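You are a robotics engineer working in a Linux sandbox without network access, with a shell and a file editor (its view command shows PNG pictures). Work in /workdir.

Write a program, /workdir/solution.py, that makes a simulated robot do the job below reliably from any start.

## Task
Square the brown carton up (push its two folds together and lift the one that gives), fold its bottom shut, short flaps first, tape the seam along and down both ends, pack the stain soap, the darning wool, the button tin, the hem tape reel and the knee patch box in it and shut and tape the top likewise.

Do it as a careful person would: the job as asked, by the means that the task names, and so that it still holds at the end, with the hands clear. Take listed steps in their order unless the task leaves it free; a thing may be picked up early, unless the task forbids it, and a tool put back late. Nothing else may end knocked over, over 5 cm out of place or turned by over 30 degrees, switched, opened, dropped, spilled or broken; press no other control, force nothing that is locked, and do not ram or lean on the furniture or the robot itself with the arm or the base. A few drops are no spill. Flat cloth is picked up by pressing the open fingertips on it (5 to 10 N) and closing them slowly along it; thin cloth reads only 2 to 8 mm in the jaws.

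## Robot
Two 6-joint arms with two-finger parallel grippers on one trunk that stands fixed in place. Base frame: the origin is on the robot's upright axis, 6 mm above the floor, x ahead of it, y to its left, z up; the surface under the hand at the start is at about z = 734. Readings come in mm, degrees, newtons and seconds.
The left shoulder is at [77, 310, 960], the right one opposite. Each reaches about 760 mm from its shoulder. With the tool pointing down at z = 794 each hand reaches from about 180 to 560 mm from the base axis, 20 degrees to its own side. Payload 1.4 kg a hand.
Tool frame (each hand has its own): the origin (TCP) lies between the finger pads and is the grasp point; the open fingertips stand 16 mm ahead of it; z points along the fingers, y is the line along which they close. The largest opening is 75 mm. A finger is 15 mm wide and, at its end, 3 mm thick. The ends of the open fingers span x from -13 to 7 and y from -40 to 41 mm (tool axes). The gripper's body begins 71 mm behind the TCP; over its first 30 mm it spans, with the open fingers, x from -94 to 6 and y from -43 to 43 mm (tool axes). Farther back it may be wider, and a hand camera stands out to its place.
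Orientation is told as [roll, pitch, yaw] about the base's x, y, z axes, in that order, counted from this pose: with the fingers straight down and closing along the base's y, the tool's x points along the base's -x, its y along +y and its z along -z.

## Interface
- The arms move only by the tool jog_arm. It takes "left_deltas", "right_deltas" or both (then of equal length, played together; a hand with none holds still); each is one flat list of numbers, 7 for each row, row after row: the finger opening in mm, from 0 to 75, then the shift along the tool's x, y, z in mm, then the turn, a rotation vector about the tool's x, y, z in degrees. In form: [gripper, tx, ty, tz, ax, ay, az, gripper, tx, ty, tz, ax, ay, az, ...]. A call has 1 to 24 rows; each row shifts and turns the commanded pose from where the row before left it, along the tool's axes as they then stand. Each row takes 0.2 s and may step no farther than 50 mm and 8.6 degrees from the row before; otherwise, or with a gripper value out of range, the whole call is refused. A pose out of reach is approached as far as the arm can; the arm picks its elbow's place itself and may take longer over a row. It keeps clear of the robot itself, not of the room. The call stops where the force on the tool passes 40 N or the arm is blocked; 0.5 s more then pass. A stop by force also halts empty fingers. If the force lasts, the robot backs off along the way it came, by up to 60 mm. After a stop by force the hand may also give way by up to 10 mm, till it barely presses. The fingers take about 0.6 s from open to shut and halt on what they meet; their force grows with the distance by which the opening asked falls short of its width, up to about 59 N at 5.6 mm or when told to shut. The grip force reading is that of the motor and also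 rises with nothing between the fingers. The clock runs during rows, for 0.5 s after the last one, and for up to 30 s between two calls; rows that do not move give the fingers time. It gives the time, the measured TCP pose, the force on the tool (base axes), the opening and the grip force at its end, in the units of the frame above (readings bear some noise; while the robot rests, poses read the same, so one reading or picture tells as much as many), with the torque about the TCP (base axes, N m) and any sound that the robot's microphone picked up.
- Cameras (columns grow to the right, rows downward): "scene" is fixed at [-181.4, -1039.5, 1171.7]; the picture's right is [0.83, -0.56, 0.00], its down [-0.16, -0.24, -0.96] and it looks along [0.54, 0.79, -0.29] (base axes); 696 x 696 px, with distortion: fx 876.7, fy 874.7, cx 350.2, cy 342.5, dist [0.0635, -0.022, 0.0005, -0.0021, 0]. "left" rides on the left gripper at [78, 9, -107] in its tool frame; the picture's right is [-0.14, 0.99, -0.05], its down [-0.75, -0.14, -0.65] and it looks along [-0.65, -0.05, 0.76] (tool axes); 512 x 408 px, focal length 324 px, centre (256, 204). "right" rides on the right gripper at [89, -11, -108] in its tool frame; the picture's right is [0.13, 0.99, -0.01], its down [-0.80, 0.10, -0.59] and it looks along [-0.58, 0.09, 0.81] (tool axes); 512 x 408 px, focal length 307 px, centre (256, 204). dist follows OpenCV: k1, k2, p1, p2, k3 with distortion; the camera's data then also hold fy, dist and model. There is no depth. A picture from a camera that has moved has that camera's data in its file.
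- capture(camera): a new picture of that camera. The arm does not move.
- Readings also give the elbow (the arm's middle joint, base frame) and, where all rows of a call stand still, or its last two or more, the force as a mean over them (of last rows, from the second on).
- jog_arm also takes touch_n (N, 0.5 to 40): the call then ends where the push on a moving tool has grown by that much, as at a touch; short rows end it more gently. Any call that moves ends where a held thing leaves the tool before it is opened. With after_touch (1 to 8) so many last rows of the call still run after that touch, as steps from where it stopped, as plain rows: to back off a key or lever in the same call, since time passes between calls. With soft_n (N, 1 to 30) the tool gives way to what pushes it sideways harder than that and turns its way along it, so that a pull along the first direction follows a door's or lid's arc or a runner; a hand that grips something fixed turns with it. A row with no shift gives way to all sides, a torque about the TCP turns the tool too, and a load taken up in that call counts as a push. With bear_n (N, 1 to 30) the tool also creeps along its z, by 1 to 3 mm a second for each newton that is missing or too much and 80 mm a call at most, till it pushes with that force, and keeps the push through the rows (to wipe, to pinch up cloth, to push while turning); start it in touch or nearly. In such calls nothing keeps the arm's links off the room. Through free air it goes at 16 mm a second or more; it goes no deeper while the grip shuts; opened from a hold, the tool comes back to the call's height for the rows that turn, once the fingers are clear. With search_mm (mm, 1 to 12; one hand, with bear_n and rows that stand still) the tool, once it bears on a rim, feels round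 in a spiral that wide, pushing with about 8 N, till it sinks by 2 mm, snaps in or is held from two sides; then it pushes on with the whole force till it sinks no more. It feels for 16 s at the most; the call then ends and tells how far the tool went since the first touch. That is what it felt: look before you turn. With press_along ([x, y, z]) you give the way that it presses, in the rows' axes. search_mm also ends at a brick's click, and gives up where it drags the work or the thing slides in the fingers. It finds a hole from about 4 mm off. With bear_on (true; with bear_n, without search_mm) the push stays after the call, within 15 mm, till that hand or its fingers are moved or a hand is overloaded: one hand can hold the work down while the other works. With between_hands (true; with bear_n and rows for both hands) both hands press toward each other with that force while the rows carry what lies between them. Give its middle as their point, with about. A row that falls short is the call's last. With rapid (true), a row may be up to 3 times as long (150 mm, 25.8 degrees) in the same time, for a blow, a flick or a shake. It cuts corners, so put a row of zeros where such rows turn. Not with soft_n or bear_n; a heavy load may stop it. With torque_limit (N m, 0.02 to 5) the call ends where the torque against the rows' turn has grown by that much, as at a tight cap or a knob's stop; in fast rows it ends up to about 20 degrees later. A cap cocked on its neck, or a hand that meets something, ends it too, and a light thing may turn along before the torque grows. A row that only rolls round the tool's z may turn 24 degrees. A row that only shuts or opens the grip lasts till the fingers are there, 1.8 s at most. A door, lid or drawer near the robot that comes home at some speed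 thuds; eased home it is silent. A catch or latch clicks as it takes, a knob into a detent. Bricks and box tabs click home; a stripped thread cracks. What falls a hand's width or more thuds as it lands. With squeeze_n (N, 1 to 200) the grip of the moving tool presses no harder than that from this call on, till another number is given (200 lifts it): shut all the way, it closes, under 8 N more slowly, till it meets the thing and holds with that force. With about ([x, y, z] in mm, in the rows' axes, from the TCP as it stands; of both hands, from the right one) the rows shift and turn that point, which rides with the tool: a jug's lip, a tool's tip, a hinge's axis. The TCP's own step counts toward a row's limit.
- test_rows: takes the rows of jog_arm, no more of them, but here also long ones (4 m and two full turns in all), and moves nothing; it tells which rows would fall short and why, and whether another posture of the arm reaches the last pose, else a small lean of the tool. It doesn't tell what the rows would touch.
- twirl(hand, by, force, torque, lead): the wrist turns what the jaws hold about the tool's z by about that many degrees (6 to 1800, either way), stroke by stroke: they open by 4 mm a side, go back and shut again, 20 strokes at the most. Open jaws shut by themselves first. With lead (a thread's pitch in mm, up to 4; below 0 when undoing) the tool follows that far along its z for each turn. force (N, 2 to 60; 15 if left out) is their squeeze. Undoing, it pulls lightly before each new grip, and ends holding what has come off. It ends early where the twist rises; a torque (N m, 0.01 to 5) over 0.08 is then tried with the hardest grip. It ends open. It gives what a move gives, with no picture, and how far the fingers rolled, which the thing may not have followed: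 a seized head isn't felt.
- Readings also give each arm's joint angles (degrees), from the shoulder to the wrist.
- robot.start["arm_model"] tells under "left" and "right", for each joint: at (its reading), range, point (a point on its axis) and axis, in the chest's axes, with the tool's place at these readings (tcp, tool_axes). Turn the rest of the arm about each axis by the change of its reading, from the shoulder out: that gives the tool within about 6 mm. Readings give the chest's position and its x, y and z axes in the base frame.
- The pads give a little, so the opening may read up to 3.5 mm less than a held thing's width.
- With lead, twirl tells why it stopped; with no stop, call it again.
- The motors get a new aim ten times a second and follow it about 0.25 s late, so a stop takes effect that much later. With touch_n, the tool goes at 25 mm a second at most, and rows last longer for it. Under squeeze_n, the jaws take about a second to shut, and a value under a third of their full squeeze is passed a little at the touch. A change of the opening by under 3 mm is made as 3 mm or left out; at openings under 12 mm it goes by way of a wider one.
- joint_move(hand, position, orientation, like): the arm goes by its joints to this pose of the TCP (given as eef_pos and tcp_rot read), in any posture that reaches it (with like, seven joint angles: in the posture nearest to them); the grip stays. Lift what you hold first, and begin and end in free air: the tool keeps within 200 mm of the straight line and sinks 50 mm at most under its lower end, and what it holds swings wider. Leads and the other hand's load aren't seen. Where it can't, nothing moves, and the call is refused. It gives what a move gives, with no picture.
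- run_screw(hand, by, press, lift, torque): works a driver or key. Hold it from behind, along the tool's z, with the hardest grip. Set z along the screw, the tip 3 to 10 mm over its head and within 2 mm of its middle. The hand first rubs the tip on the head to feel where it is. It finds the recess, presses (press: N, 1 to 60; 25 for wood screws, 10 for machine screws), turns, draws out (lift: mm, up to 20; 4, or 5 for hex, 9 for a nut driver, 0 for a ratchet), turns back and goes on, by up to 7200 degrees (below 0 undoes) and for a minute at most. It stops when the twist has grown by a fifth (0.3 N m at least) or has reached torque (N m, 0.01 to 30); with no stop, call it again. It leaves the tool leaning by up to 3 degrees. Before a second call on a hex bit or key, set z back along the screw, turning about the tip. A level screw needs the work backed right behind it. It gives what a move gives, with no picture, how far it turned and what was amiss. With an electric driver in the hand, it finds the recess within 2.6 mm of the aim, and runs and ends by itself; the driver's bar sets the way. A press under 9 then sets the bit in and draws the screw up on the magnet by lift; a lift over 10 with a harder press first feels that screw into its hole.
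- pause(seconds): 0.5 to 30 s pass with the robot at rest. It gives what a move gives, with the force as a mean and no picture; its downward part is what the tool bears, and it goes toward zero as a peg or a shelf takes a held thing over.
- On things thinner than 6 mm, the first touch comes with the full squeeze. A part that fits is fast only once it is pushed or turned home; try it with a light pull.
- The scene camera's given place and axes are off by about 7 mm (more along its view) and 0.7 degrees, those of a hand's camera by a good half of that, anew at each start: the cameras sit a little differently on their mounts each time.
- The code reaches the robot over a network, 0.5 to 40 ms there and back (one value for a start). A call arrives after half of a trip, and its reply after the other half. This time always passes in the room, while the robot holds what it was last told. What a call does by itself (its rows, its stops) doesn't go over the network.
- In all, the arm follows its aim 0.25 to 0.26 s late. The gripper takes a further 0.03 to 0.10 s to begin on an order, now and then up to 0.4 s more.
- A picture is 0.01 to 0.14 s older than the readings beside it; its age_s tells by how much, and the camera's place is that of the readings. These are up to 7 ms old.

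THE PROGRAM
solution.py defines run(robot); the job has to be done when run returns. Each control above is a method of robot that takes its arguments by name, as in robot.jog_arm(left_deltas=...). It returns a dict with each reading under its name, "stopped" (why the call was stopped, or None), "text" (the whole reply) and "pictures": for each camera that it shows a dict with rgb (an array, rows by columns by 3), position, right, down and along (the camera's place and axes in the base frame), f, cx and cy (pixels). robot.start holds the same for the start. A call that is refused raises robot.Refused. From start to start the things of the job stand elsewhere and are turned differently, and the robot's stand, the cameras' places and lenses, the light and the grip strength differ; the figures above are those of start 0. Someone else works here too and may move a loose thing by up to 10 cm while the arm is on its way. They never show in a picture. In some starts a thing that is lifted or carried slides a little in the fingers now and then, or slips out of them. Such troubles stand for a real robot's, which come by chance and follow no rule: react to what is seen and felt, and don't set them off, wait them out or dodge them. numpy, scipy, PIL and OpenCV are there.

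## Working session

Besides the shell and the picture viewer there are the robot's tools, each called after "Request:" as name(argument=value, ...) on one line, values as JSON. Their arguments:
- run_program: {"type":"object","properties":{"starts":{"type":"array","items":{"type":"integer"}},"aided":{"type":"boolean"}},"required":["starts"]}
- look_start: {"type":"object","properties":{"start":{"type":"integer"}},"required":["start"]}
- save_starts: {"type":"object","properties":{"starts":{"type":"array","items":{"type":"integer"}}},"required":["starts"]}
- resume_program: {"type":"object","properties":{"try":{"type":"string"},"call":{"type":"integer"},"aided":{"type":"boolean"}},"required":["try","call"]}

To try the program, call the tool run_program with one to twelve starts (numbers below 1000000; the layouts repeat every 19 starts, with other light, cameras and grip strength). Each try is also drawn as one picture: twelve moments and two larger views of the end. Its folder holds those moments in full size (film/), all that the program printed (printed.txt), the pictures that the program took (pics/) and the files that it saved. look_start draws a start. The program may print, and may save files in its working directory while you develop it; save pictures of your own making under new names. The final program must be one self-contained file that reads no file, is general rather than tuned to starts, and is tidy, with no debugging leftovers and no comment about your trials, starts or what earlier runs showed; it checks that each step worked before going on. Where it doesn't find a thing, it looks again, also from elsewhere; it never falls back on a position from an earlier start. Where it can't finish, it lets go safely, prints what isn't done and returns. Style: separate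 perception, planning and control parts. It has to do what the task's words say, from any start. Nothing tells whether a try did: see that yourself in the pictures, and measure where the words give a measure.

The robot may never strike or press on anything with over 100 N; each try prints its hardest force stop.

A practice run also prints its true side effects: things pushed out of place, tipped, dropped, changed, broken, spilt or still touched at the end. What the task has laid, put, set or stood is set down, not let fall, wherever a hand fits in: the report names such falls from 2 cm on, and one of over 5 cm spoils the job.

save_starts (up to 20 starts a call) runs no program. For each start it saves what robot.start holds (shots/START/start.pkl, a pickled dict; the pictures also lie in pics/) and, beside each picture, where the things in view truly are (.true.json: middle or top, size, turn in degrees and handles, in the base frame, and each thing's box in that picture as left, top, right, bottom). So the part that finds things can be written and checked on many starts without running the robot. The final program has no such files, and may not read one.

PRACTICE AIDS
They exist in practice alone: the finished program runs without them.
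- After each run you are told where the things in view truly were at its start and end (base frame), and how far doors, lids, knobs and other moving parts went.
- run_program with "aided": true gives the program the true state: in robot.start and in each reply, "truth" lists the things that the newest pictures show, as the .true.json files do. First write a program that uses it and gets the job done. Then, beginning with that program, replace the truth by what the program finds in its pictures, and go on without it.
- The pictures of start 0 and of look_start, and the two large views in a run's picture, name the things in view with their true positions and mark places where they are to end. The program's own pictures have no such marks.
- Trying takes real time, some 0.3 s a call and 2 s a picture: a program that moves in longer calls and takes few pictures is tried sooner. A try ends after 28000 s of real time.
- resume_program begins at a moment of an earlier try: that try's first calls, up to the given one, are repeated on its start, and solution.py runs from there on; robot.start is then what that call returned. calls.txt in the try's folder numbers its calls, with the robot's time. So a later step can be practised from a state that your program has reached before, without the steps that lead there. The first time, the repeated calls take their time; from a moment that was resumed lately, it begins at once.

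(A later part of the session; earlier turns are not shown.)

```bash
cd /workdir; cat src/82_things.py src/90_job.py
```

```text
# ============================================================== control: taking and laying down

def steadying(arm):
    """The level push that makes up for what the tool lacks of its aim."""
    return at_most(arm.spring(arm.miss * (1 - Z)), 2) * (1 - Z)


def take(bench, thing, pick):
    """Centre the open fingers over a thing by the hand's own camera, bring them down round it, grip and lift."""
    arm, closing = bench.arms[pick.hand], axis(pick.way[0], 'y') * (1 - Z)
    bench.go(arm.hand, pick.way[-1], pick.opening)
    off = place(bench.glance(thing, arm.hand).pose @ pick.grip) - place(thing.pose @ pick.grip)
    way = shift(.8 * closing * (closing @ off)) @ pick.way
    bench.move(arm.hand, way[1], pace=8, rest=1)
    bench.move(arm.hand, push=steadying(arm), rows=2)
    bench.move(arm.hand, way[0], pace=6, rest=1)
    bench.move(arm.hand, push=at_most(arm.push + arm.spring(arm.miss), 3), rows=2)
    if arm.miss[2] < -9 or norm(arm.miss[:2]) > 10:
        raise Trouble(f'the fingers did not get round the {thing.name}')
    bench.move(arm.hand, opening=0, push=0 * Z, rows=4, rest=4, squeeze_n=thing.squeeze)
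    if abs(arm.gap - thing.width) > 7:
        bench.move(arm.hand, opening=pick.opening, rows=3)
        raise Trouble(f'the fingers missed the {thing.name}')
    arm.held = thing.moved(shift(place(inv(arm.pose) @ arm.aim) * (1 - Y)) @ inv(pick.grip))
    for share in (.5, 1):
        arm.weight = share * thing.weight
        bench.move(arm.hand, between(*way[:2], share / 4), rows=2)
    bench.move(arm.hand, way[1:])


def lay_down(bench, arm, way, opening):
    """Follow the way backward till the held thing bears on what lies under it, let go and come out again."""
    bench.go(arm.hand, way[-1])
    bench.move(arm.hand, way[-2:0:-1], pace=8)
    steady = steadying(arm)
    bench.move(arm.hand, way[0], push=steady, pace=5)
    arm.weight = 0
    bench.move(arm.hand, push=steady - 3.5 * Z, rows=3, rest=1)
    if arm.miss[2] < -18:
        arm.weight = arm.held.weight
        bench.move(arm.hand, way[1:], push=0 * Z)
        raise Trouble(f'the {arm.held.name} met something on its way down')
    bench.scene.things[arm.held.name] = arm.held.moved(level(arm.load.pose))
    bench.move(arm.hand, shift(-arm.miss * Z) @ way[0], push=steady, rows=2)
    arm.held = None
    bench.move(arm.hand, opening=opening, rows=1, rest=4)
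    bench.move(arm.hand, way[1:], push=0 * Z, pace=8)


def put_back(bench, arm):
    """Lay what a hand holds where it was taken from."""
    for _ in range(3):
        if arm.held:
            try:
                bench.check_grip(arm)
                thing = bench.scene.things[arm.held.name]
                way = plan_way_up(bench.scene, arm.hand, thing, thing.pose @ inv(arm.held.pose))
                lay_down(bench, arm, way, wide_opening(thing))
            except Trouble as trouble:
                print(f'Setback: {trouble}.')
                bench.back_off()


# ============================================================== control: taping

def roll_along(bench, skew, course, bias):
    """Lead the gun's roller along a course; the bias makes up for what drags it off its way."""
    right, lid = bench.right, bench.scene.carton.lid
    axes = lid[:3, :3]
    for roll in course:
        outward = Z if roll.up > 5 else X * np.sign(roll.along)
        drawing = 0 if roll.draw is None else 2.3 * vec(cos(roll.draw), 0, sin(roll.draw))
        bench.move('right', gun_at(lid, roll, skew) @ inv(right.held.pose),
                   push=axes @ (drawing - roll.press * outward) + bias, pace=5, rows=2)
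        miss = axes.T @ right.miss
        if roll.press:
            miss -= outward * (miss @ outward)
        bias = at_most(.85 * bias + .6 * right.spring(axes @ miss), 3)
    return bias


def hold_the_long_flaps(bench):
    carton = bench.scene.carton
    tool, opening = plan_straddle(bench.scene)
    angles = np.linspace(min(carton.upper[1], carton.upper[3]), 90, 6)
    shut = carton.folded(range(4), 90)
    bench.approach(shut, left=(tool(angles[0], 25), min(opening(angles[0]) + 15, 75)))
    bench.move('left', tool(angles[0]), pace=6)
    if norm(bench.left.miss) > 22:
        raise Trouble('the fingers did not get onto the long flaps')
    bench.move('left', tool(angles[1:]), opening(angles[1:]), fading(-Z, 3, 6, 9, 12, 14), pace=4, rows=3)
    bench.move('left', push=-19 * Z, rows=3)
    if bench.left.miss[2] < -30:
        raise Trouble('the long flaps do not lie flat')
    bench.scene.carton, bench.scene.doubts = shut, []


def draw_the_tape(bench):
    """Up the far end, along the seam and down the near end, while the left hand holds the flaps."""
    scene, left, right = bench.scene, bench.left, bench.right
    lid = scene.carton.lid
    bench.go('right', gun_at(lid, READY, plan_skew(scene, inv(right.held.pose))[0]) @ inv(right.held.pose))
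    bench.check_grip(right)
    skew = plan_skew(scene, inv(right.held.pose))[0]
    right.point = apply(right.held.pose, ROLLER)
    bias = roll_along(bench, skew, UP_FAR_END + ONTO_LID, 0 * Z)
    bench.move('left', push=0 * Z, rows=3)
    bench.move('left', shift(15 * (Z + axis(lid, 'x') - axis(lid, 'y'))) @ left.aim, rows=3)
    bench.move('left', shift(18 * Z) @ beside_seam(lid), 0)
    bench.move('left', beside_seam(lid), pace=5)
    bench.move('left', push=-19 * Z, rows=4)
    bias = roll_along(bench, skew, ALONG_SEAM + DOWN_NEAR_END, bias)
    bench.heard = ''
    for roll in CUTTING:
        bias = roll_along(bench, skew, [roll], bias)
        if 'snap' in bench.heard:
            break
    roll_along(bench, skew, [roll._replace(along=142, press=0, draw=None), *AWAY], 0 * Z)
    if 'snap' not in bench.heard:
        raise Trouble('the tape was not heard to part')


def take_the_gun(bench):
    """Take it where it lies; it is to go back to its first place, unless someone has moved it from there."""
    scene, gun = bench.scene, bench.scene.things[GUN]
    if scene.gun_at_rest is None or apart(gun, scene.gun_at_rest) > 45:
        scene.gun_at_rest = gun
    way = plan_way_up(scene, 'right', gun, gun.pose @ GUN_GRIP)
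    take(bench, gun, Pick('right', way, GUN_GRIP, wide_opening(gun)))
    scene.things[GUN] = scene.gun_at_rest


def tape_the_seam(bench):
    """Hold the flaps down, take the gun, tape, and lay the gun back at its place."""
    scene = bench.scene
    hold_the_long_flaps(bench)
    try:
        bench.locate(GUN)
        bench.pursue(take_the_gun)
        draw_the_tape(bench)
    finally:
        scene.doubts = [scene.carton, scene.carton.folded(LONG, SPRUNG_BACK)]
        bench.back_off()
        put_back(bench, bench.right)


# ============================================================== control: packing

def fetch(bench, thing):
    """Take a thing with the right hand; where that would be a strain, have the left one pass it on instead."""
    scene, tilt = bench.scene, stowing_tilt(thing)
    pick = plan_pick(scene, 'right', thing, tilt)
    if pick and (not pick.strained or thing.name in scene.offered):
        take(bench, thing, pick)
    else:
        scene.offered.add(thing.name)
        pick, way = plan_handing_on(scene, thing, tilt)
        take(bench, thing, pick)
        lay_down(bench, bench.left, way, wide_opening(thing))


def stow(bench):
    """Lay what the right hand holds at its place in the carton."""
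    scene, right, name = bench.scene, bench.right, bench.right.held.name
    bench.check_grip(right)
    bench.go('right', plan_stowing(scene, right.held)[-1])
    scene.carton = set_down(bench.glance(scene.carton, 'right', within=18), scene.floor)
    lay_down(bench, right, plan_stowing(scene, right.held), right.held.width + 8)
    with suppress(Trouble):     # the walls may hide it, but it was felt to rest at its place
        bench.locate(name)


def pack(bench, name):
    """Bring one of the goods a step nearer to its place in the carton."""
    put_back(bench, bench.left)
    if bench.right.held:
        stow(bench)
    elif not bench.scene.holds(bench.locate(name)):
        fetch(bench, bench.scene.things[name])
# ============================================================== the job

def square_up(bench):
    bench.until(lambda carton: carton.corner > 77, open_the_carton, tries=7)
    bench.until(lambda carton: carton.pose[2, 2] > .9, stand_the_carton_up)


def bring_to(bench, x, y, yaw):
    def there(carton):
        return norm(place(carton.pose)[:2] - (x, y)) < 22 and abs(wrap(heading(carton.pose) - yaw, 180)) < 8
    bench.until(there, slide_the_carton, x, y, yaw)


def line_up_for_taping(bench):
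    """Slide the carton to where the gun gets along its seam; after each try, a little more skew will do."""
    for least in (2, 1, -1, -3, -5, -7):
        if plan_skew(bench.scene)[1] > least:
            return
        bench.attempt(slide_the_carton, *plan_taping_place(bench.scene))
    raise Trouble('the carton does not stand where it can be taped')


def fold_shut(bench):
    scene = bench.scene
    for _ in range(3):
        for k in SHORT:
            bring_to(bench, *scene.sideways)
            bench.until(lambda carton, k=k: carton.upper[k] > 60, fold_a_short_flap, k)
        for k in reversed(SHORT):
            bring_to(bench, *scene.sideways)
            bench.attempt(crease_a_short_flap, k)
            bench.until(lambda carton, k=k: carton.upper[k] > 80, crease_a_short_flap, k)
        line_up_for_taping(bench)
        for k in LONG:
            bench.until(lambda carton, k=k: carton.upper[k] > 17, break_a_long_crease, k)
        bench.attempt(fold_the_long_flaps)
        if min(scene.carton.upper) > 35:
            return
    raise Trouble('the long flaps do not fold')


def tape(bench):
    for _ in range(3):
        drawn = bench.attempt(tape_the_seam)
        if bench.right.held:
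            raise Trouble('the gun could not be laid down')
        if drawn and bench.scene.carton.taped:
            return
    raise Trouble('the tape does not hold')


def turn_over(bench):
    scene = bench.scene
    bench.until(lambda carton: carton.pose[2, 2] < -.9, turn_the_carton_over)
    scene.carton = scene.carton.other_end()


def pack_all(bench):
    scene = bench.scene
    bring_to(bench, *scene.sideways)
    for name in GOODS:
        for _ in range(14):
            try:
                bench.pursue(pack, name)
            except Trouble as trouble:
                print(f'Setback: {trouble}.')
                bench.watch()
            if scene.holds(scene.things[name]):
                break
        else:
            raise Trouble(f'the {name} is not in the carton')
    bench.watch()


STEPS = (('find the things', Bench.survey), ('square the carton up', square_up),
         ('fold the bottom shut', fold_shut), ('tape the bottom', tape), ('turn the carton over', turn_over),
         ('pack the goods', pack_all), ('fold the top shut', fold_shut), ('tape the top', tape))


def run(robot):
    bench = Bench(robot)
    for k, (_, step) in enumerate(STEPS):
        try:
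            step(bench)
        except Trouble as trouble:
            print(f"Not done: {', '.join(what for what, _ in STEPS[k:])} ({trouble}).")
            bench.back_off()
            for arm in bench.arms.values():
                put_back(bench, arm)
            break
    else:
        print('The carton is packed and sealed.')
    for hand in HANDS:
        with suppress(Trouble):
            bench.park(hand)
```

```bash
cd /workdir; cat src/70_control.py src/75_bench.py
```

```text
# ============================================================== control: arms

def told_pose(picture):
    return frame(picture['position'], picture['along'], picture['right'])


class Arm:
    """One soft arm: its calibration, where it is meant to be and what was last commanded."""

    def __init__(self, hand, reading):
        self.hand = hand
        SHOULDER[hand], ZERO[hand] = MOUNTED[hand], np.zeros(6)
        self.sag = np.zeros(6)          # lag of the joints that is left over in free air
        self.opening = 75.0
        self.push = np.zeros(3)         # force that the tool is to exert at its working point
        self.point = TIP
        self.held = None                # the thing that it carries, in the tool frame
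        self.weight = 0.0
        self.pinching = False
        self.note(reading)
        self.restart(self.read_pose)
        self.told_mount = self.mount = inv(self.read_pose) @ told_pose(reading['pictures'][hand])

    def note(self, reading):
        side = 1 if self.hand == 'right' else -1
        q = reading[f'{self.hand}_joint angles']
        self.read = vec(side * q[0], q[1], q[3] - 90, q[4], side * (90 - q[5]), side * q[6])
        roll, pitch, yaw = reading[f'{self.hand}_tcp_rot']
        self.read_pose = (shift(reading[f'{self.hand}_eef_pos']) @ turn('z', yaw) @ turn('y', pitch)
                          @ turn('x', roll) @ turn('y', 180))
        self.gap = reading[f'{self.hand}_opening']
        self.told = dict(position=place(self.read_pose).tolist(), orientation=[roll, pitch, yaw], like=list(q))

    @property
    def lag(self):
        return told_joints(self.hand, self.command) - self.read

    @property
    def joints(self):
        return true_joints(self.hand, self.read, self.lag)

    @property
    def pose(self):
        return forward(self.hand, self.joints)

    @property
    def force(self):
        """Force exerted at the working point, from the joints' lag."""
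        poses = chain(self.hand, self.read)
        doubt = FRICTION + DRAG * np.abs(gravity(poses))
        per_newton = levers(poses, apply(poses[6], self.point)) / (STIFFNESS * doubt)[:, None]
        return np.linalg.lstsq(per_newton, (self.lag - self.slack - self.sag) / doubt, rcond=None)[0]

    @property
    def emptied(self):
        """Whether the fingers have shut where the held thing was."""
        return self.held is not None and self.gap < self.held.width - 8

    @property
    def load(self):
        """The held thing in the base frame."""
        return self.held.moved(self.pose @ self.held.pose)

    @property
    def tip(self):
        return apply(self.pose, self.point)

    @property
    def miss(self):
        """What the working point lacks of its aim."""
        return apply(self.aim, self.point) - self.tip

    def spring(self, way):
        """The force that moves the working point this way against the arm's softness."""
        lever = levers(chain(self.hand, self.joints), self.tip)
        return np.linalg.solve(lever.T @ (lever * np.radians(1000) / STIFFNESS[:, None]), way)

    def balls(self, opening):
        own = hand_balls(self.hand, opening)
        return own if self.held is None else np.r_[own, self.held.balls()]

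    def correct(self, errors):
        q = inverse(self.hand, self.aim)
        SHOULDER[self.hand], ZERO[self.hand] = MOUNTED[self.hand] + shoulder_error(errors), errors[:6]
        self.aim, self.mount = forward(self.hand, q), remount(self.mount, errors)

    def learn_sag(self):
        if self.held is None and not self.push.any():
            self.sag = self.sag + .1 * np.clip(self.lag - self.slack - self.sag, -.5, .5)

    def row(self, aim, opening, push):
        """The row that brings the tool to aim, leading it by friction, load and the wanted push."""
        q = inverse(self.hand, aim)
        poses = chain(self.hand, q)
        torque = levers(poses, apply(aim, self.point)) @ push
        if self.held is not None:
            torque += levers(poses, place(aim @ self.held.pose)) @ Z * self.weight
        friction = FRICTION + DRAG * np.abs(gravity(poses) - torque)
        self.slack = np.clip(self.slack + 3 * (q - inverse(self.hand, self.aim)), -friction, friction)
        lead = self.slack + self.sag + torque / STIFFNESS
        motors = 2 * q - true_joints(self.hand, q, lead) + lead
        command = told_tool(self.hand, np.clip(motors, LOWEST + .5, HIGHEST - .5))
        step = inv(self.command) @ command
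        step = between(np.eye(4), step, 1 / max(1, norm(place(step)) / 49, norm(rotvec_of(step)) / 8.4))
        self.aim, self.opening, self.push, self.command = aim, opening, push, self.command @ step
        return [float(x) for x in (opening, *place(step), *rotvec_of(step))]

    def restart_aim(self):
        """Take the place where the tool is for its aim."""
        self.aim, self.push = self.pose, at_most(self.force, 10)

    def restart(self, command):
        self.command, self.slack, self.push = command, np.zeros(6), np.zeros(3)
        self.aim = self.pose


Move = namedtuple('Move', 'poses opening push', defaults=(None, None, None))


class Motion:
    """Plays tool paths on the robot."""

    def __init__(self, robot):
        self.robot = robot
        self.arms = {hand: Arm(hand, robot.start) for hand in HANDS}
        self.heard = ''
        for hand in HANDS:
            self.restart(hand)

    def restart(self, hand):
        """Rows count from a command that cannot be read, so set it to the pose in which the arm stands."""
        arm = self.arms[hand]
        command = arm.read_pose
        with suppress(self.robot.Refused):
            self.note(self.robot.joint_move(hand=hand, **arm.told))
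        arm.restart(command)

    def note(self, reply):
        self.heard += reply['text'].partition('heard')[2]
        for arm in self.arms.values():
            arm.note(reply)

    def wait(self, seconds):
        self.note(self.robot.pause(seconds=seconds))

    def play(self, moves, pace=10, rows=1, rest=0, **options):
        """Lead each hand through its Move's poses, pace mm a row, in at least so many rows a stretch."""
        tracks = {}
        stretches = max(1 if m.poses is None else len(np.reshape(m.poses, (-1, 4, 4))) for m in moves.values())
        for hand, move in moves.items():
            arm = self.arms[hand]
            now = (arm.aim, arm.opening, arm.push)
            tracks[hand] = [np.concatenate([[old], np.broadcast_to(old if new is None else new, (stretches, *np.shape(old)))])
                            for old, new in zip(now, move)]
        steps = []
        for k in range(stretches):
            changes = [inv(poses[k]) @ poses[k + 1] for poses, _, _ in tracks.values()]
            count = int(np.ceil(max(rows, *(max(norm(place(c)) / pace, norm(rotvec_of(c)) / min(pace / 3, 5.5))
                                            for c in changes))))
            for s in np.arange(1, count + 1) / count:
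                steps.append({hand: (between(poses[k], poses[k + 1], s), (1 - s) * gaps[k] + s * gaps[k + 1],
                                     (1 - s) * pushes[k] + s * pushes[k + 1])
                              for hand, (poses, gaps, pushes) in tracks.items()})
        for hand in moves:
            if joint_room(inverse(hand, np.array([step[hand][0] for step in steps]))).min() < -2:
                raise Trouble(f'the {hand} arm cannot reach')
        steps += steps[-1:] * rest
        for first in range(0, len(steps), 24):
            self.send({hand: [x for step in steps[first:first + 24] for x in self.arms[hand].row(*step[hand])]
                       for hand in moves}, options)

    def send(self, rows, options):
        try:
            reply = self.robot.jog_arm(**options, **{f'{hand}_deltas': rows[hand] for hand in rows})
            self.note(reply)
        except self.robot.Refused as refusal:
            reply = dict(stopped=refusal, text='')
        short = [self.arms[hand] for hand in rows if 'out of reach' in reply['text']]
        if reply['stopped'] or any(norm(arm.miss) > 22 for arm in short):
            for hand in HANDS:
                self.restart(hand)
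            raise Trouble(f"a move was cut short ({reply['stopped'] or 'out of reach'})")
        for arm in short:
            wanted = arm.aim, arm.push
            self.restart(arm.hand)
            arm.aim, arm.push = wanted
        if any(arm.emptied for arm in self.arms.values()):
            raise Trouble('a thing slipped out of the fingers')

    def other_arm(self, hand):
        other = self.arms[OTHER[hand]]
        return arm_balls(other.hand, other.joints, other.balls(other.gap))

    def view(self, hand):
        arm = self.arms[hand]
        picture = self.robot.capture(camera=hand)['pictures'][hand]
        q = true_joints(hand, told_joints(hand, told_pose(picture) @ inv(arm.told_mount)), arm.lag)
        return View(hand, np.uint8(picture['rgb']), picture['f'], vec(picture['cx'], picture['cy']) - .5,
                    q, arm.mount, arm.gap, forward(hand, q) @ arm.mount, self.other_arm(hand))

    def travel(self, space, goal, opening=None):
        """Go through free air to a tool pose; the fingers spread only once they are well on their way."""
        hand, arm = space.hand, self.arms[space.hand]
        pace = 20 if arm.held else 32
        corners = free_path(space, inverse(hand, arm.aim), inverse(hand, goal))
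        way = []
        for a, b in zip(corners, corners[1:]):
            fine = forward(hand, np.linspace(a, b, 11))
            changes = inv(fine[:-1]) @ fine[1:]
            count = int(10.5 * max(norm(place(changes)).max(), 6 * norm(rotvec_of(changes)).max()) / pace) + 4
            speed = np.minimum(np.minimum(np.arange(count), np.arange(count)[::-1]) + 1, 4)
            way += [a + s * (b - a) for s in np.cumsum(speed) / speed.sum()]
        if opening is not None:
            opening = np.minimum(opening, np.interp(np.linspace(0, 1, len(way)), (.4, .8), (arm.opening, 75)))
        self.play({hand: Move(forward(hand, np.array(way)), opening)}, pace=40, rest=1)
        arm.learn_sag()
# ============================================================== control: getting about and looking

VANTAGES = ({'left': (115, 40, 500), 'right': (-135, 48, 420)}, {'left': (140, 55, 420), 'right': (-175, 55, 420)},
            {'left': (90, 35, 420), 'right': (-100, 45, 420)})


class Moved(Trouble):
    """A thing is no longer where a move was planned for."""


class Bench(Motion):
    """Moves the arms round what is known of the scene, and looks to keep that knowledge fresh."""

    def __init__(self, robot):
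        super().__init__(robot)
        self.left, self.right = self.arms.values()
        self.scene = None
        self.at_work = ()
        self.wary = True

    @property
    def carried(self):
        return [block for arm in self.arms.values() if arm.held for block in arm.load.blocks()]

    def space(self, hand, opening=None):
        arm = self.arms[hand]
        if self.scene is None:
            return replace(unseen_space(hand), other=self.other_arm(hand))
        blocks = self.scene.blocks(arm.held and arm.held.name) + self.scene.carton.blocks()
        return Space(hand, arm.balls(arm.gap if opening is None else opening), self.scene.floor, blocks,
                     self.other_arm(hand))

    def make_room(self, hand, poses, margin):
        """Park the other arm if it is idle and in the way of these poses."""
        other = self.arms[OTHER[hand]]
        space, q = replace(self.space(hand), floor=0, blocks=[]), inverse(hand, poses)
        in_the_way = np.any(space.clearance(q) < np.minimum(replace(space, other=None).clearance(q), margin))
        if in_the_way and other.hand not in self.at_work and not other.push.any():
            self.park(other.hand)

    def move(self, hand, poses=None, opening=None, push=None, **timing):
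        if poses is not None:
            self.make_room(hand, poses, 18)
        self.play({hand: Move(poses, opening, push)}, **timing)

    def go(self, hand, goal, opening=None):
        self.make_room(hand, goal, 25)
        self.travel(self.space(hand, opening), goal, opening)

    def park(self, hand):
        self.travel(self.space(hand), forward(hand, PARKED[hand]))

    def back_off(self):
        """Stop pushing, let go of the carton and draw the hands out of whatever they are in."""
        self.at_work = HANDS
        for hand, arm in self.arms.items():
            arm.point, pressing = TIP, arm.push[2] < -12
            if arm.emptied:
                self.scene.things[arm.held.name] = self.scene.resting(arm.load)
                arm.held, arm.weight = None, 0
            if norm(arm.miss) > 12:
                arm.restart_aim()
            with suppress(Trouble):
                if arm.pinching or arm.push.any():
                    self.move(hand, opening=30 if arm.pinching else None, push=0 * Z, rows=4)
                arm.pinching = False
                if self.space(hand).clearance(arm.joints) < 10:
                    direction = Z if arm.held or pressing else unit(.3 * Z - axis(arm.aim, 'z'))
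                    self.move(hand, way_out(self.space(hand), arm.aim, direction, (20, 20, 20))[1:], pace=14)
        self.at_work = ()

    def survey(self):
        """Look at the table from many postures, to calibrate the arms and to find everything."""
        views = []
        for seed in range(3):
            for hand, arm in self.arms.items():
                self.park(OTHER[hand])
                for pose in survey_postures(self.space(hand), arm.mount, arm.joints, 14, seed):
                    self.go(hand, pose, 75)
                    views.append(self.view(hand))
            errors = calibrate(views)
            self.scene = errors and find_scene([view.corrected(errors[view.hand]) for view in views])
            if self.scene:
                for hand, arm in self.arms.items():
                    arm.correct(errors[hand])
                return
        raise Trouble('the things of the job were not found')

    def face(self, hand, target, azimuth, elevation, distance):
        """Turn a hand's camera on the target; a hand that is well placed for it stays where it is."""
        arm = self.arms[hand]
        space = replace(self.space(hand, 75), other=None)
        pose = plan_look(space, arm.mount, target, azimuth, elevation, distance, arm.aim)
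        if pose is not arm.aim:
            self.go(hand, pose, None if arm.held else 75)

    def watch(self):
        """Come clear of the carton and find it anew with both cameras."""
        guesses = self.scene.doubts or [self.scene.carton]
        target, views = place(guesses[0].pose), []
        self.back_off()
        for vantage in VANTAGES:
            for hand in reversed(HANDS):
                self.face(hand, target, *vantage[hand])
            views += [self.view(hand) for hand in HANDS]
            found = find_carton(views, self.scene, guesses, self.carried)
            if found:
                self.scene.carton, self.scene.doubts = found, []
                return found
        raise Trouble('the carton was not found')

    def locate(self, name):
        """Find a thing anew; a camera goes from place to place till it shows it."""
        thing, views = self.scene.things[name], []
        steeper, reach = (22, 32) if self.scene.holds(thing) else (0, 125)
        hand = 'left' if thing.pose[1, 3] > -100 else 'right'
        bearing = atan2(*(SHOULDER[hand] - place(thing.pose))[1::-1])
        for turned, elevation, distance in ((0, 65, 300), (40, 55, 380), (-40, 55, 380)):
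            self.face(hand, place(thing.pose), bearing + turned, elevation + steeper, distance)
            views.append(self.view(hand))
            found = find_thing(views, self.scene, thing, reach)
            if found:
                self.scene.things[name] = found
                return found
        raise Trouble(f'the {name} was not found')

    def glance(self, body, *hands, within=NOTICED):
        """See that a body is still there; a glance that a full look has just proved wrong is not heeded again."""
        wary, self.wary = self.wary, True
        seen = still_there([self.view(hand) for hand in hands], self.scene, body, self.carried) if wary else body
        if not seen or apart(seen, body) > within:
            self.wary = apart(body, self.watch() if body.name == CARTON else self.locate(body.name)) > NOTICED
            raise Moved(f'the {body.name} may have moved')
        return seen

    def check_grip(self, arm):
        """See whether what a hand holds has slid in its fingers."""
        seen = find_held([self.view(arm.hand)], arm.load)
        if seen:
            arm.held = seen.moved(inv(arm.pose) @ seen.pose)

    def approach(self, expected, **goals):
        """Bring hands to poses and openings beside the carton, and see that it is still there."""
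        for hand, (pose, opening) in goals.items():
            self.go(hand, pose, opening)
            self.at_work += (hand,)
        self.glance(self.scene.carton, *HANDS)
        self.scene.doubts = [expected, self.scene.carton]

    def pinch(self, hand):
        self.arms[hand].pinching = True
        self.move(hand, opening=0, rows=4, rest=2, squeeze_n=200)
        if not 1 < self.arms[hand].gap < 12:
            raise Trouble('the fingers missed the flap')

    def unpinch(self, hand, opening):
        self.move(hand, opening=opening, rows=2, rest=1)
        self.arms[hand].pinching = False

    def pursue(self, act, *details):
        """Begin a move anew as long as what it is aimed at turns out to have moved."""
        for _ in range(4):
            with suppress(Moved):
                return act(self, *details)
        raise Trouble('things keep moving')

    def attempt(self, act, *details):
        """Try a move on the carton and look at what came of it; tells whether the move ran to its end."""
        ended = False
        try:
            self.pursue(act, *details)
            ended = True
        except Trouble as trouble:
            print(f'Setback: {trouble}.')
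        self.watch()
        return ended

    def until(self, done, act, *details, tries=3):
        """Repeat a move till the carton is seen to be as wanted."""
        for _ in range(tries):
            if not done(self.scene.carton):
                self.attempt(act, *details)
        if not done(self.scene.carton):
            raise Trouble(f"could not {act.__name__.replace('_', ' ')}")
```

```bash
cd /workdir; cat src/40_finding.py; ls runs/077_start121 | head -40; dev/sum 077 121
```

```text
# ============================================================== perception: finding things

def palette_of(views, carton):
    """Each camera's white and its tint of the table, as told by the flat carton's colour."""
    palette = {}
    on_card = apply(carton.left_fold, list(product(range(30, 350, 20), range(-100, 101, 20), [10])))
    beside = apply(carton.left_fold, list(product(range(30, 400, 10), (-160, -145, 145, 160), [0])))
    for hand in HANDS:
        card, table = (np.nanmedian([view.colours(spots) for view in views if view.hand == hand], (0, 1))
                       for spots in (on_card, beside))
        white = card * (1.13, 1.36, 1.83)
        palette[hand] = Light(white, tint_of(table / white))
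    return palette


def find_flat(views, body, heights, reach, turns):
    """Find a flat body by its edges: roughly as seen from overhead at some heights, then exactly in the views."""
    match, top, found = Match(views, body), corners_of(body.blocks())[:, 2].max(), []
    for height in heights:
        overhead = Match([Overhead(views, height)], body)
        for peak in overhead.sweep(body.moved(shift(0, 0, height - top) @ body.pose), reach, 10, turns, 3):
            found.append(overhead.refine(partial(nudged, peak), (10, 10, .1, .1, .1, 5), (3, 2, 2)))
    body = match.refine(partial(nudged, match.best(found, 3)), (20, 20, 10, .5, .5, 8))
    return body if match.confirms(body) else None


def best_views(views, middle, count):
    """The views that show the most of the table about a point."""
    spots = middle + list(product(range(-140, 141, 35), range(-100, 101, 25), [0]))
    return sorted(views, key=lambda view: -np.isfinite(view.colours(spots)).sum()
                  * unit(place(view.pose) - middle)[2])[:count]


def find_scene(views):
    """The flat carton, the tray to its left with the goods on it, and the gun to its right; None if one is missing."""
    flat = Carton(np.eye(4)).lying(shift(470, 25, 0) @ turn('z', -90), 2)
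    carton = find_flat(views, flat, TABLE_AT_MOST - vec(12, 21, 30), (150, 250), np.arange(-44, 45, 4))
    if not carton:
        return None
    floor, fold = carton.pose[2, 3] - flat.pose[2, 3], carton.left_fold[1, 3]
    tray = find_flat(views, Thing(TRAY, shift(460, fold + 160, 0)), [floor + 6], 130, np.arange(-90, 90, 4))
    if not tray:
        return None
    scene = Scene(floor, carton, {TRAY: tray}, palette_of(views, carton))
    for guess in [Thing(GUN, shift(460, fold - 520, 0))] + [Thing(name, tray.pose) for name in GOODS]:
        guess = scene.resting(guess)
        scene.things[guess.name] = find_thing(best_views(views, place(guess.pose), 5), scene, guess, 160)
        if not scene.things[guess.name]:
            return None
    return scene


def set_down(carton, floor):
    """The carton on the table, on the side that is nearest to facing it."""
    sides = [axis(carton.pose, 'z'), axis(carton.wall(0), 'y'), axis(carton.wall(1), 'y')]
    up = max((side * np.sign(side[2]) for side in sides), key=lambda side: side[2])
    carton = nudged(carton, np.r_[0 * Z, np.degrees(np.cross(up, Z))])
    return carton.moved(shift(0, 0, floor - corners_of(carton.blocks())[:, 2].min()) @ carton.pose)


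def sheared(carton, corner):
    return carton.lying(carton.left_fold, corner) if carton.pose[2, 1] > .9 else replace(carton, corner=corner)


def shows_tape(view, light, carton):
    """Whether the seam is of a deeper orange than the flaps beside it, nearly all the way."""
    on, off = (tint_of(view.colours(apply(carton.lid, vec(np.arange(-100, 101, 10)[:, None], np.r_[ys, -ys], 0)))
                       / light.white).mean(1) @ (1, .3) for ys in (np.arange(6, 13), np.arange(45, 59, 2)))
    return carton.pose[2, 2] > .9 and (on > off + 12).sum() > 4 + 3 * (on <= off + 12).sum()


def fit_carton(match, guess):
    """Search the carton's place, the angle of its walls and of each flap by turns, then refine them together."""
    def scan(build, values, blur):
        return build(values[match.score(build(values), blur).argmax()])

    def reshaped(carton, blur):
        if carton.pose[2, 1] > .9:
            return scan(partial(sheared, carton), np.arange(2., 105, 2), blur)
        for k in LONG + SHORT if free_flaps else ():
            angles = np.arange(-12., 96 if k in LONG else 115, 3)
            scores = match.score(carton.folded([k], angles), blur) - 2 * np.minimum(np.abs(angles - guess.upper[k]), 25)
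            carton = carton.folded([k], angles[scores.argmax()])
        return carton

    def refined(carton, blurs):
        def build(x):
            return replace(nudged(sheared(carton, carton.corner + x[..., 6]), x), upper=tuple((carton.upper + x[..., 7:]).T))
        return match.refine(build, [20, 20, 2, .4, .4, 8, 5] + [4 if free_flaps else .5] * 4, blurs)

    free_flaps = guess.pose[2, 2] > .9 and not guess.shut
    peaks = match.sweep(guess, 130, 16, np.arange(-32, 33, 8), 6, 2)
    carton = match.best([refined(reshaped(peak, 4), (7, 6, 5, 4, 3, 3)) for peak in [guess] + peaks])
    return refined(reshaped(carton, 2), (3, 2, 2, 1.5, 1.5))


def find_carton(views, scene, guesses, carried=()):
    match = Match(views, guesses[0], scene.palette, [*scene.screens(), *carried])
    fits = [fit_carton(match, set_down(replace(guess, taped=False), scene.floor)) for guess in guesses]
    taped = [replace(fit, taped=True) for fit in fits
             if fit.shut and any(shows_tape(view, scene.palette[view.hand], fit) for view in views)]
    carton = match.best(list(filter(match.confirms, taped)) or fits)
    return carton if match.confirms(carton) else None


def find_thing(views, scene, guess, reach):
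    """The thing within reach of where it was; a box may have been tipped over."""
    def fit(tipped):
        thing = scene.resting(replace(guess, tipped=tipped))
        match = Match(views, thing, scene.palette, scene.screens(thing.name))
        if thing.name == GUN:
            peaks = match.sweep(thing, reach, 10, np.arange(-48, 49, 6), 4)
        else:
            peaks = match.sweep(thing, reach, 8, [0] if thing.round else np.arange(-90, 90, 12), 4)
        thing = match.best([match.refine(partial(nudged, scene.resting(peak)), (10, 10, 1.5, .4, .4, 8))
                            for peak in [thing] + peaks])
        return thing if match.confirms(thing) else None

    may_tip = guess.name in GOODS and not guess.round and len(views) > 1
    return fit(guess.tipped) or (fit(not guess.tipped) if may_tip else None)


def find_held(views, guess):
    """Between the fingers, a thing can only slide and turn in the plane of the pads."""
    def slid(x):
        return guess.moved(guess.pose @ shift(guess.handle + x[..., :3]) @ turn('y', x[..., 3]) @ shift(-guess.handle))

    match, spread = Match(views, guess), vec(6, 1.5, 5, 5)
    first = best_of(lambda x: match.score(slid(x), 3) - 8 * ((x / spread)**2).sum(1), spread, rounds=4, count=200)[0]
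    found = match.refine(lambda x: slid(first + x), spread / 2, (4, 3, 3, 2, 2))
    return found if match.confirms(found) else None


NOTICED = 12        # a smaller shift may be no more than the cameras' own error


def apart(one, other):
    return norm((corners_of(one.blocks()) - corners_of(other.blocks()))[:, :2]).mean()


def still_there(views, scene, body, carried=()):
    """The body where the pictures show it; None if they speak against its being about where it is believed to be."""
    match = Match(views, body, scene.palette, [*scene.screens(body.name), *carried])
    found = match.refine(partial(nudged, body), (6, 6, 2, .5, .5, 3), (9, 8, 7, 6, 5, 4, 3, 3))
    hit, length = np.ravel(match.tally(found, 3))[:2]
    return found if apart(found, body) < 2 * NOTICED and hit > .6 * length - 50 else None
calls.txt
d_0064_calibrate.pkl
d_0064_find_scene.pkl
d_0064_find_thing.pkl
d_0128_calibrate.pkl
d_0128_find_scene.pkl
d_0128_find_thing.pkl
d_0192_calibrate.pkl
d_0192_find_scene.pkl
d_0192_find_thing.pkl
film
film.png
lag.txt
log.txt
pics
printed.txt
s_0002.pkl
solution.py
== 077_start121
thing:None scene:None thing:None scene:None thing:None scene:None {p shut, tape the top (the things of the job were not found).} {Traceback (most recent call last):} {AttributeError: 'NoneType' object has no attribute 'carton'} {END 194 sim 454 real 448 cpu 75}
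```

```bash
cd /workdir; grep -n "==\|true" runs/077_start121/log.txt | cut -c1-220; cat src/35_fitting.py; cat dev/ov.py
```

```text
33:64 == find_thing [504 -521 758] y-20 (1.5s) 
34:      true [508 -522 763] y-21
35:64 == find_thing None (3.0s) 
36:      true [374 167 754] y103
37:64 == find_scene None (9.6s) 
38:      true 734.0 C[499 -198 740] y-88 t90 sq2 u[0 0 0 0] ['[508 -522 763] y-21', '[474 135 737] y16', '[374 167 754] y103', '[472 114 760] y-174', '[396 86 754] y166', '[459 180 754] y-138', '[573 154 751] y73']
70:128 == find_thing [504 -519 758] y-20 (1.6s) 
71:      true [508 -522 763] y-21
72:128 == find_thing None (2.7s) 
73:      true [374 167 754] y103
74:128 == find_scene None (12.1s) 
75:      true 734.0 C[499 -198 740] y-88 t90 sq2 u[0 0 0 0] ['[508 -522 763] y-21', '[474 135 737] y16', '[374 167 754] y103', '[472 114 760] y-174', '[396 86 754] y166', '[459 180 754] y-138', '[573 154 751] y73']
107:192 == find_thing [504 -520 758] y-20 (1.6s) 
108:      true [508 -522 763] y-21
109:192 == find_thing None (2.6s) 
110:      true [374 167 754] y103
111:192 == find_scene None (15.2s) 
112:      true 734.0 C[499 -198 740] y-88 t90 sq2 u[0 0 0 0] ['[508 -522 763] y-21', '[474 135 737] y16', '[374 167 754] y103', '[472 114 760] y-174', '[396 86 754] y166', '[459 180 754] y-138', '[573 154 751] y73']
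# ============================================================== perception: fitting models to pictures

# A tint is how much redder than green and how much yellower than blue a colour is, in percent.
# Each paint has its palest tint, and how far its hue may stray.
PAINTS = {'card': (15, 31, .25), 'wood': (13, 26, .25), 'tape': (28, 50, .25), 'red': (50, 28, .2),
          'yellow': (6, 70, .2), 'purple': (10, -19, .5), 'teal': (-26, -14, .15), 'green': (-20, 9, .2)}
Light = namedtuple('Light', 'white table')
Marks = namedtuple('Marks', 'vectors kind block')
Sight = namedtuple('Sight', 'spots pixel across slant bare length area')
Tally = namedtuple('Tally', 'hit length painted area')
FACE, CREASE, OUTLINE = range(3)


def tint_of(balanced):
    return np.log(balanced + np.float32(.03)) @ np.float32([[100, 50], [-100, 50], [0, -100]])


def likeness(picture, paint, palette):
    """For each pixel, from -1 to 1, how much more it looks like the paint than like the table or the room."""
    if paint is None or palette is None:
        return np.zeros(picture.free.shape, np.int8)
    light = palette[picture.hand]
    balanced = cv2.GaussianBlur(picture.rgb / np.float32(light.white), (0, 0), 1.2)
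    red, yellow = np.moveaxis(tint_of(balanced), -1, 0)

    def off(tint, palest, deepest):
        a, b = tint[0], tint[1] / 2
        depth = np.clip((red * a + yellow / 2 * b) / (a * a + b * b + 1), palest, deepest)
        return np.sqrt((red - depth * a)**2 + (yellow / 2 - depth * b)**2)

    if paint == 'white':
        return np.clip(np.minimum(3 - off((0, 0), 0, 0) / 4, 8 * balanced[..., 1] - 3), -1, .5)
    room = np.minimum(off(light.table, -.5, 1.2), 6 + PAINTS[paint][2] * off((0, 0), 0, 0))
    return np.clip((room - off(PAINTS[paint], 1, 6)) / 5, -1, 1) * np.minimum(8 * balanced.max(-1), 1)


@cache
def marks_on(half, drum, spacing):
    """Marks on a block's faces and edges: a place, a step along the edge and the normals on both sides of each."""
    def spread(a, b, apart):
        count = int(norm(b - a) / apart + .7)
        return [a + (b - a) * (k + .5) / count for k in range(count)]

    def edge(a, b, kind, *normals, share=1):
        spots = spread(a, b, spacing)
        return [(kind, (spot, share * (b - a) / len(spots), *normals)) for spot in spots]

    def face(a, b, up, normal):
        spots = [spot for foot in spread(a, b, 2 * spacing) for spot in spread(foot, foot + up, 2 * spacing)]
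        area = normal * norm(b - a) * norm(up) / max(len(spots), 1)
        return [(FACE, (spot, 0 * Z, area, area)) for spot in spots if not drum or norm(spot[:2]) < half[0]]

    half = vec(*half)
    angles = np.arange(0, 360, 20) if drum else vec(45, 135, 225, 315)
    ring = vec(cos(angles), sin(angles), 0) * half * (1.015 if drum else 2**.5)
    normals = unit(np.cross(np.roll(ring, -1, 0) - ring, Z))
    board, top, marks = half.min() < 5, half * Z, []
    for k, (a, b) in enumerate(zip(ring, np.roll(ring, -1, 0))):
        marks += edge(a + top, b + top, OUTLINE if board else CREASE, normals[k], Z)
        marks += edge(a - top, b - top, CREASE, normals[k], -Z)
        marks += edge(a - top, a + top, OUTLINE if drum or board else CREASE, normals[k], normals[k - 1],
                      share=.6 if board else 1)
        marks += [] if drum else face(a - top, b - top, 2 * top, normals[k])
    for side in (1, -1):
        marks += face(half * (-1, -1, side), half * (1, -1, side), 2 * half * Y, side * Z)
    return tuple(map(np.array, zip(*marks)))


def marks_of(blocks, spacing):
    """All marks of a body, so arranged that one product with its blocks' poses places them."""
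    parts = []
    for k, block in enumerate(blocks):
        kind, own = marks_on(tuple(block.half), block.drum, spacing)
        slots = np.zeros((4, len(blocks), 4, len(kind)), np.float32)
        slots[:, k, :3], slots[0, k, 3] = own.transpose(1, 2, 0), 1
        parts.append((slots.reshape(4, 4 * len(blocks), -1), kind, np.full(len(kind), k)))
    return Marks(*(np.concatenate(part, -1) for part in zip(*compress(parts, (block.paint for block in blocks)))))


def sight_of(picture, marks, blocks, around=None):
    """Where the marks fall in each trial of a body, and how many pixels of edge or face each one shows.

    Blocks hide marks only if those around the body are given.
    """
    poses = np.concatenate(np.broadcast_arrays(*(block.pose for block in blocks)), -1)
    rows = np.float32(inv(picture.pose) @ poses).reshape(-1, 4, poses.shape[-1])[:, :3].swapaxes(0, 1)
    at, along, first, second = (rows @ vectors for vectors in marks.vectors)
    facing, other_facing, scale = -(at * first).sum(0), -(at * second).sum(0), picture.focal / np.maximum(at[2], 30)
    spots = at[:2] * scale + np.float32(picture.centre)[:, None, None]
    along = (along[:2] - at[:2] * along[2] * scale / picture.focal) * scale
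    length = np.sqrt(along[0]**2 + along[1]**2 + 1e-9)
    bare = np.where(marks.kind == OUTLINE, facing * other_facing < 0, np.maximum(facing, other_facing) > 0)
    for k, (pose, half, _, drum) in enumerate([] if around is None else blocks + around):
        into = np.float32(inv(pose) @ picture.pose).reshape(-1, 4, 4)[:, :3]
        slow = 1 / (into[..., :3] @ at.swapaxes(0, 1) + 1e-6)
        middle, reach = -into[..., 3:] * slow, np.abs(slow) * np.float32(half * (1 - .2 * drum * (1 - Z)) + .5)[:, None]
        enter, leave = (middle - reach).max(1), (middle + reach).min(1)
        bare &= (enter > np.minimum(leave, 1)) | (leave < 0) | (marks.block == k)
    pixel = picture.pixel(spots)
    seen = picture.free[pixel] & (at[2] > 30) & bare
    slant = np.int8(np.arctan2(along[1], along[0]) * (SLANTS / np.pi) + (SLANTS + .5)) % SLANTS
    return Sight(spots, pixel, np.array([-along[1], along[0]]) / length, slant, bare,
                 length * (seen & (marks.kind != FACE)), facing * scale**3 / picture.focal * (seen & (marks.kind == FACE)))


class Match:
    """Weighs poses and shapes of a body against the edges and colours in some pictures."""

    def __init__(self, pictures, body, palette=None, around=()):
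        blocks = body.blocks()
        self.pictures, self.palette, self.around = pictures, palette, list(around)
        self.marks = marks_of(blocks, 5 if max(blocks[0].half) < 70 else 14)
        self.common = .8 if palette and blocks[0].paint == 'card' else 0     # much else is brown, too
        self.paints = []
        for picture in pictures:
            maps = {paint: likeness(picture, paint, palette) for paint in {block.paint for block in blocks}}
            self.paints.append(np.array(list(maps.values())))
        self.layer = np.array([list(maps).index(block.paint) for block in blocks])

    def tally(self, body, blur, marks=None):
        """Given each picture's marks, nothing is taken to hide them."""
        blocks, sums = body.blocks(), 0
        hits = np.float32(np.exp(-(np.arange(256) / 4 / blur)**2 / 2))
        for picture, paints, own in zip(self.pictures, self.paints, marks or [self.marks] * len(self.pictures)):
            sight = sight_of(picture, own, blocks, None if marks else self.around)
            sums += np.sum([sight.length * hits[picture.edges[(sight.slant, *sight.pixel)]], sight.length,
                            sight.area * paints[(self.layer[own.block], *sight.pixel)], sight.area], -1)
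        return Tally(*sums)

    def score(self, body, blur=1.5, marks=None):
        tally = self.tally(body, blur, marks)
        return tally.hit - .35 * tally.length + (tally.painted - (0 if marks else self.common) * tally.area) / 20

    def confirms(self, body):
        hit, length, painted, area = np.ravel(self.tally(body, 1.5))
        return hit > .52 * length + 20 and painted >= -.1 * area

    def best(self, bodies, blur=1.5):
        return max(bodies, key=lambda body: self.score(body, blur)[0])

    def sweep(self, body, reach, step, turns, blur, count=3):
        """The best few places of the body on a level grid about where it is."""
        turned, marks = nudged(body, vec(0, 0, 0, 0, 0, turns)).blocks(), []
        for picture in self.pictures:
            bare = sight_of(picture, self.marks, turned, self.around).bare.mean(0) > .3
            kept = np.random.default_rng(0).permutation(np.flatnonzero(bare))[:200]
            marks.append(Marks(*(part[..., kept] for part in self.marks)))
        xs, ys = (step * np.arange(-(r // step), r // step + 1) for r in np.broadcast_to(reach, 2))
        trials = np.array([(x, y, 0, 0, 0, yaw) for x in xs for y in ys for yaw in turns], float)
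        scores = np.concatenate([self.score(nudged(body, some), blur, marks)
                                 for some in np.array_split(trials, len(trials) // 250 + 1)])
        found = []
        for _ in range(count):
            peak = trials[scores.argmax()]
            scores[norm((trials - peak) / (step, step, 1, 1, 1, 8)) < 2.5] = -np.inf
            found.append(nudged(body, peak))
        return found

    def refine(self, build, spread, blurs=(6, 5, 4, 3, 3, 2, 2, 1.5, 1.5)):
        """The body, built from parameters that lie about so far from zero, whose edges fit best."""
        spread, offsets = np.array(spread, float), np.arange(-15, 16)
        x, steps = 0 * spread, .1 * np.eye(len(spread) + 1, len(spread), -1)
        for blur in blurs:
            trials = build(x + steps).blocks()
            blocks = [block._replace(pose=block.pose.reshape(-1, 4, 4)[0]) for block in trials]
            stiffness, pull = np.diag(spread**-2), -x / spread**2
            for picture in self.pictures:
                shown = sight_of(picture, self.marks, blocks, self.around).length[0] > 0
                sight = sight_of(picture, Marks(*(part[..., shown] for part in self.marks)), trials)
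                spots, across = sight.spots[:, :1], sight.across[:, :1]
                away = picture.edges[(sight.slant[0], *picture.pixel(spots + offsets[:, None] * across))] / 4
                shares = np.exp(-2 * away**2 - (offsets[:, None] / blur)**2 / 2)
                slopes = ((sight.spots[:, 1:] - spots) * across).sum(0) / .1
                weights = sight.length[0] / 25 / blur / (shares.sum(0) + .3)
                stiffness += slopes * weights * shares.sum(0) @ slopes.T
                pull += slopes * weights @ (offsets @ shares)
            x += np.linalg.solve(stiffness, pull)
        return build(x)


def nudged(body, x):
    """The body shifted, and turned about its middle, by the first six parameters."""
    middle = place(body.pose)
    return body.moved(shift(middle + x[..., :3]) @ spin(x[..., 3:6]) @ shift(-middle) @ body.pose)
"""overlay of truth (and optional found) on dumped views"""
from lab import *
from PIL import Image
from montage import montage
EDG=[(i,j) for i in range(8) for j in range(i) if np.abs(CORNERS[i]-CORNERS[j]).sum()==2]
def draw(im,view,blocks,col,s):
    for b in blocks:
        if b.drum:
            a=np.arange(0,361,15);L=[apply(b.pose,vec(cos(a),sin(a),z)*b.half) for z in(-1,1)]
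        else: c=apply(b.pose,CORNERS*b.half);L=[np.linspace(c[i],c[j],8) for i,j in EDG]
        for l in L:
            l=l[(l-place(view.pose))@axis(view.pose,'z')>30]
            if len(l)>1: cv2.polylines(im,[np.int32(((view.project(l)+.5)*s-.5)*8)],False,col,1,cv2.LINE_AA,3)
def bl(x):
    if isinstance(x,Scene): return x.carton.blocks()+[b for t in x.things.values() for b in t.blocks()]
    return x.blocks() if hasattr(x,'blocks') else []
def show(items,s=1,cols=3,out='a'):
    ims=[]
    for v,*bs in items:
        im=cv2.resize(v.rgb,None,fx=s,fy=s,interpolation=cv2.INTER_CUBIC if s>1 else cv2.INTER_AREA)
        for b,c in zip(bs,((0,255,0),(255,0,255),(0,200,255))): draw(im,v,bl(b),c,s)
        ims.append(Image.fromarray(im[::-1,::-1]))
    montage(ims,cols,'/workdir/view/%s.png'%out,1,['%d%s'%(i,it[0].hand[0]) for i,it in enumerate(items)])
def load(p): return pickle.load(open(sorted(glob.glob('/workdir/runs/'+p+'*'))[0],'rb'))
if __name__=='__main__':
    it=[]
    for p in sys.argv[3:]:
        a,t=load(p);it+=[(v,t if bl(t) else a[2] if len(a)>2 else None) for v in a[0]]
    show(it,float(sys.argv[1]),int(sys.argv[2]))
```

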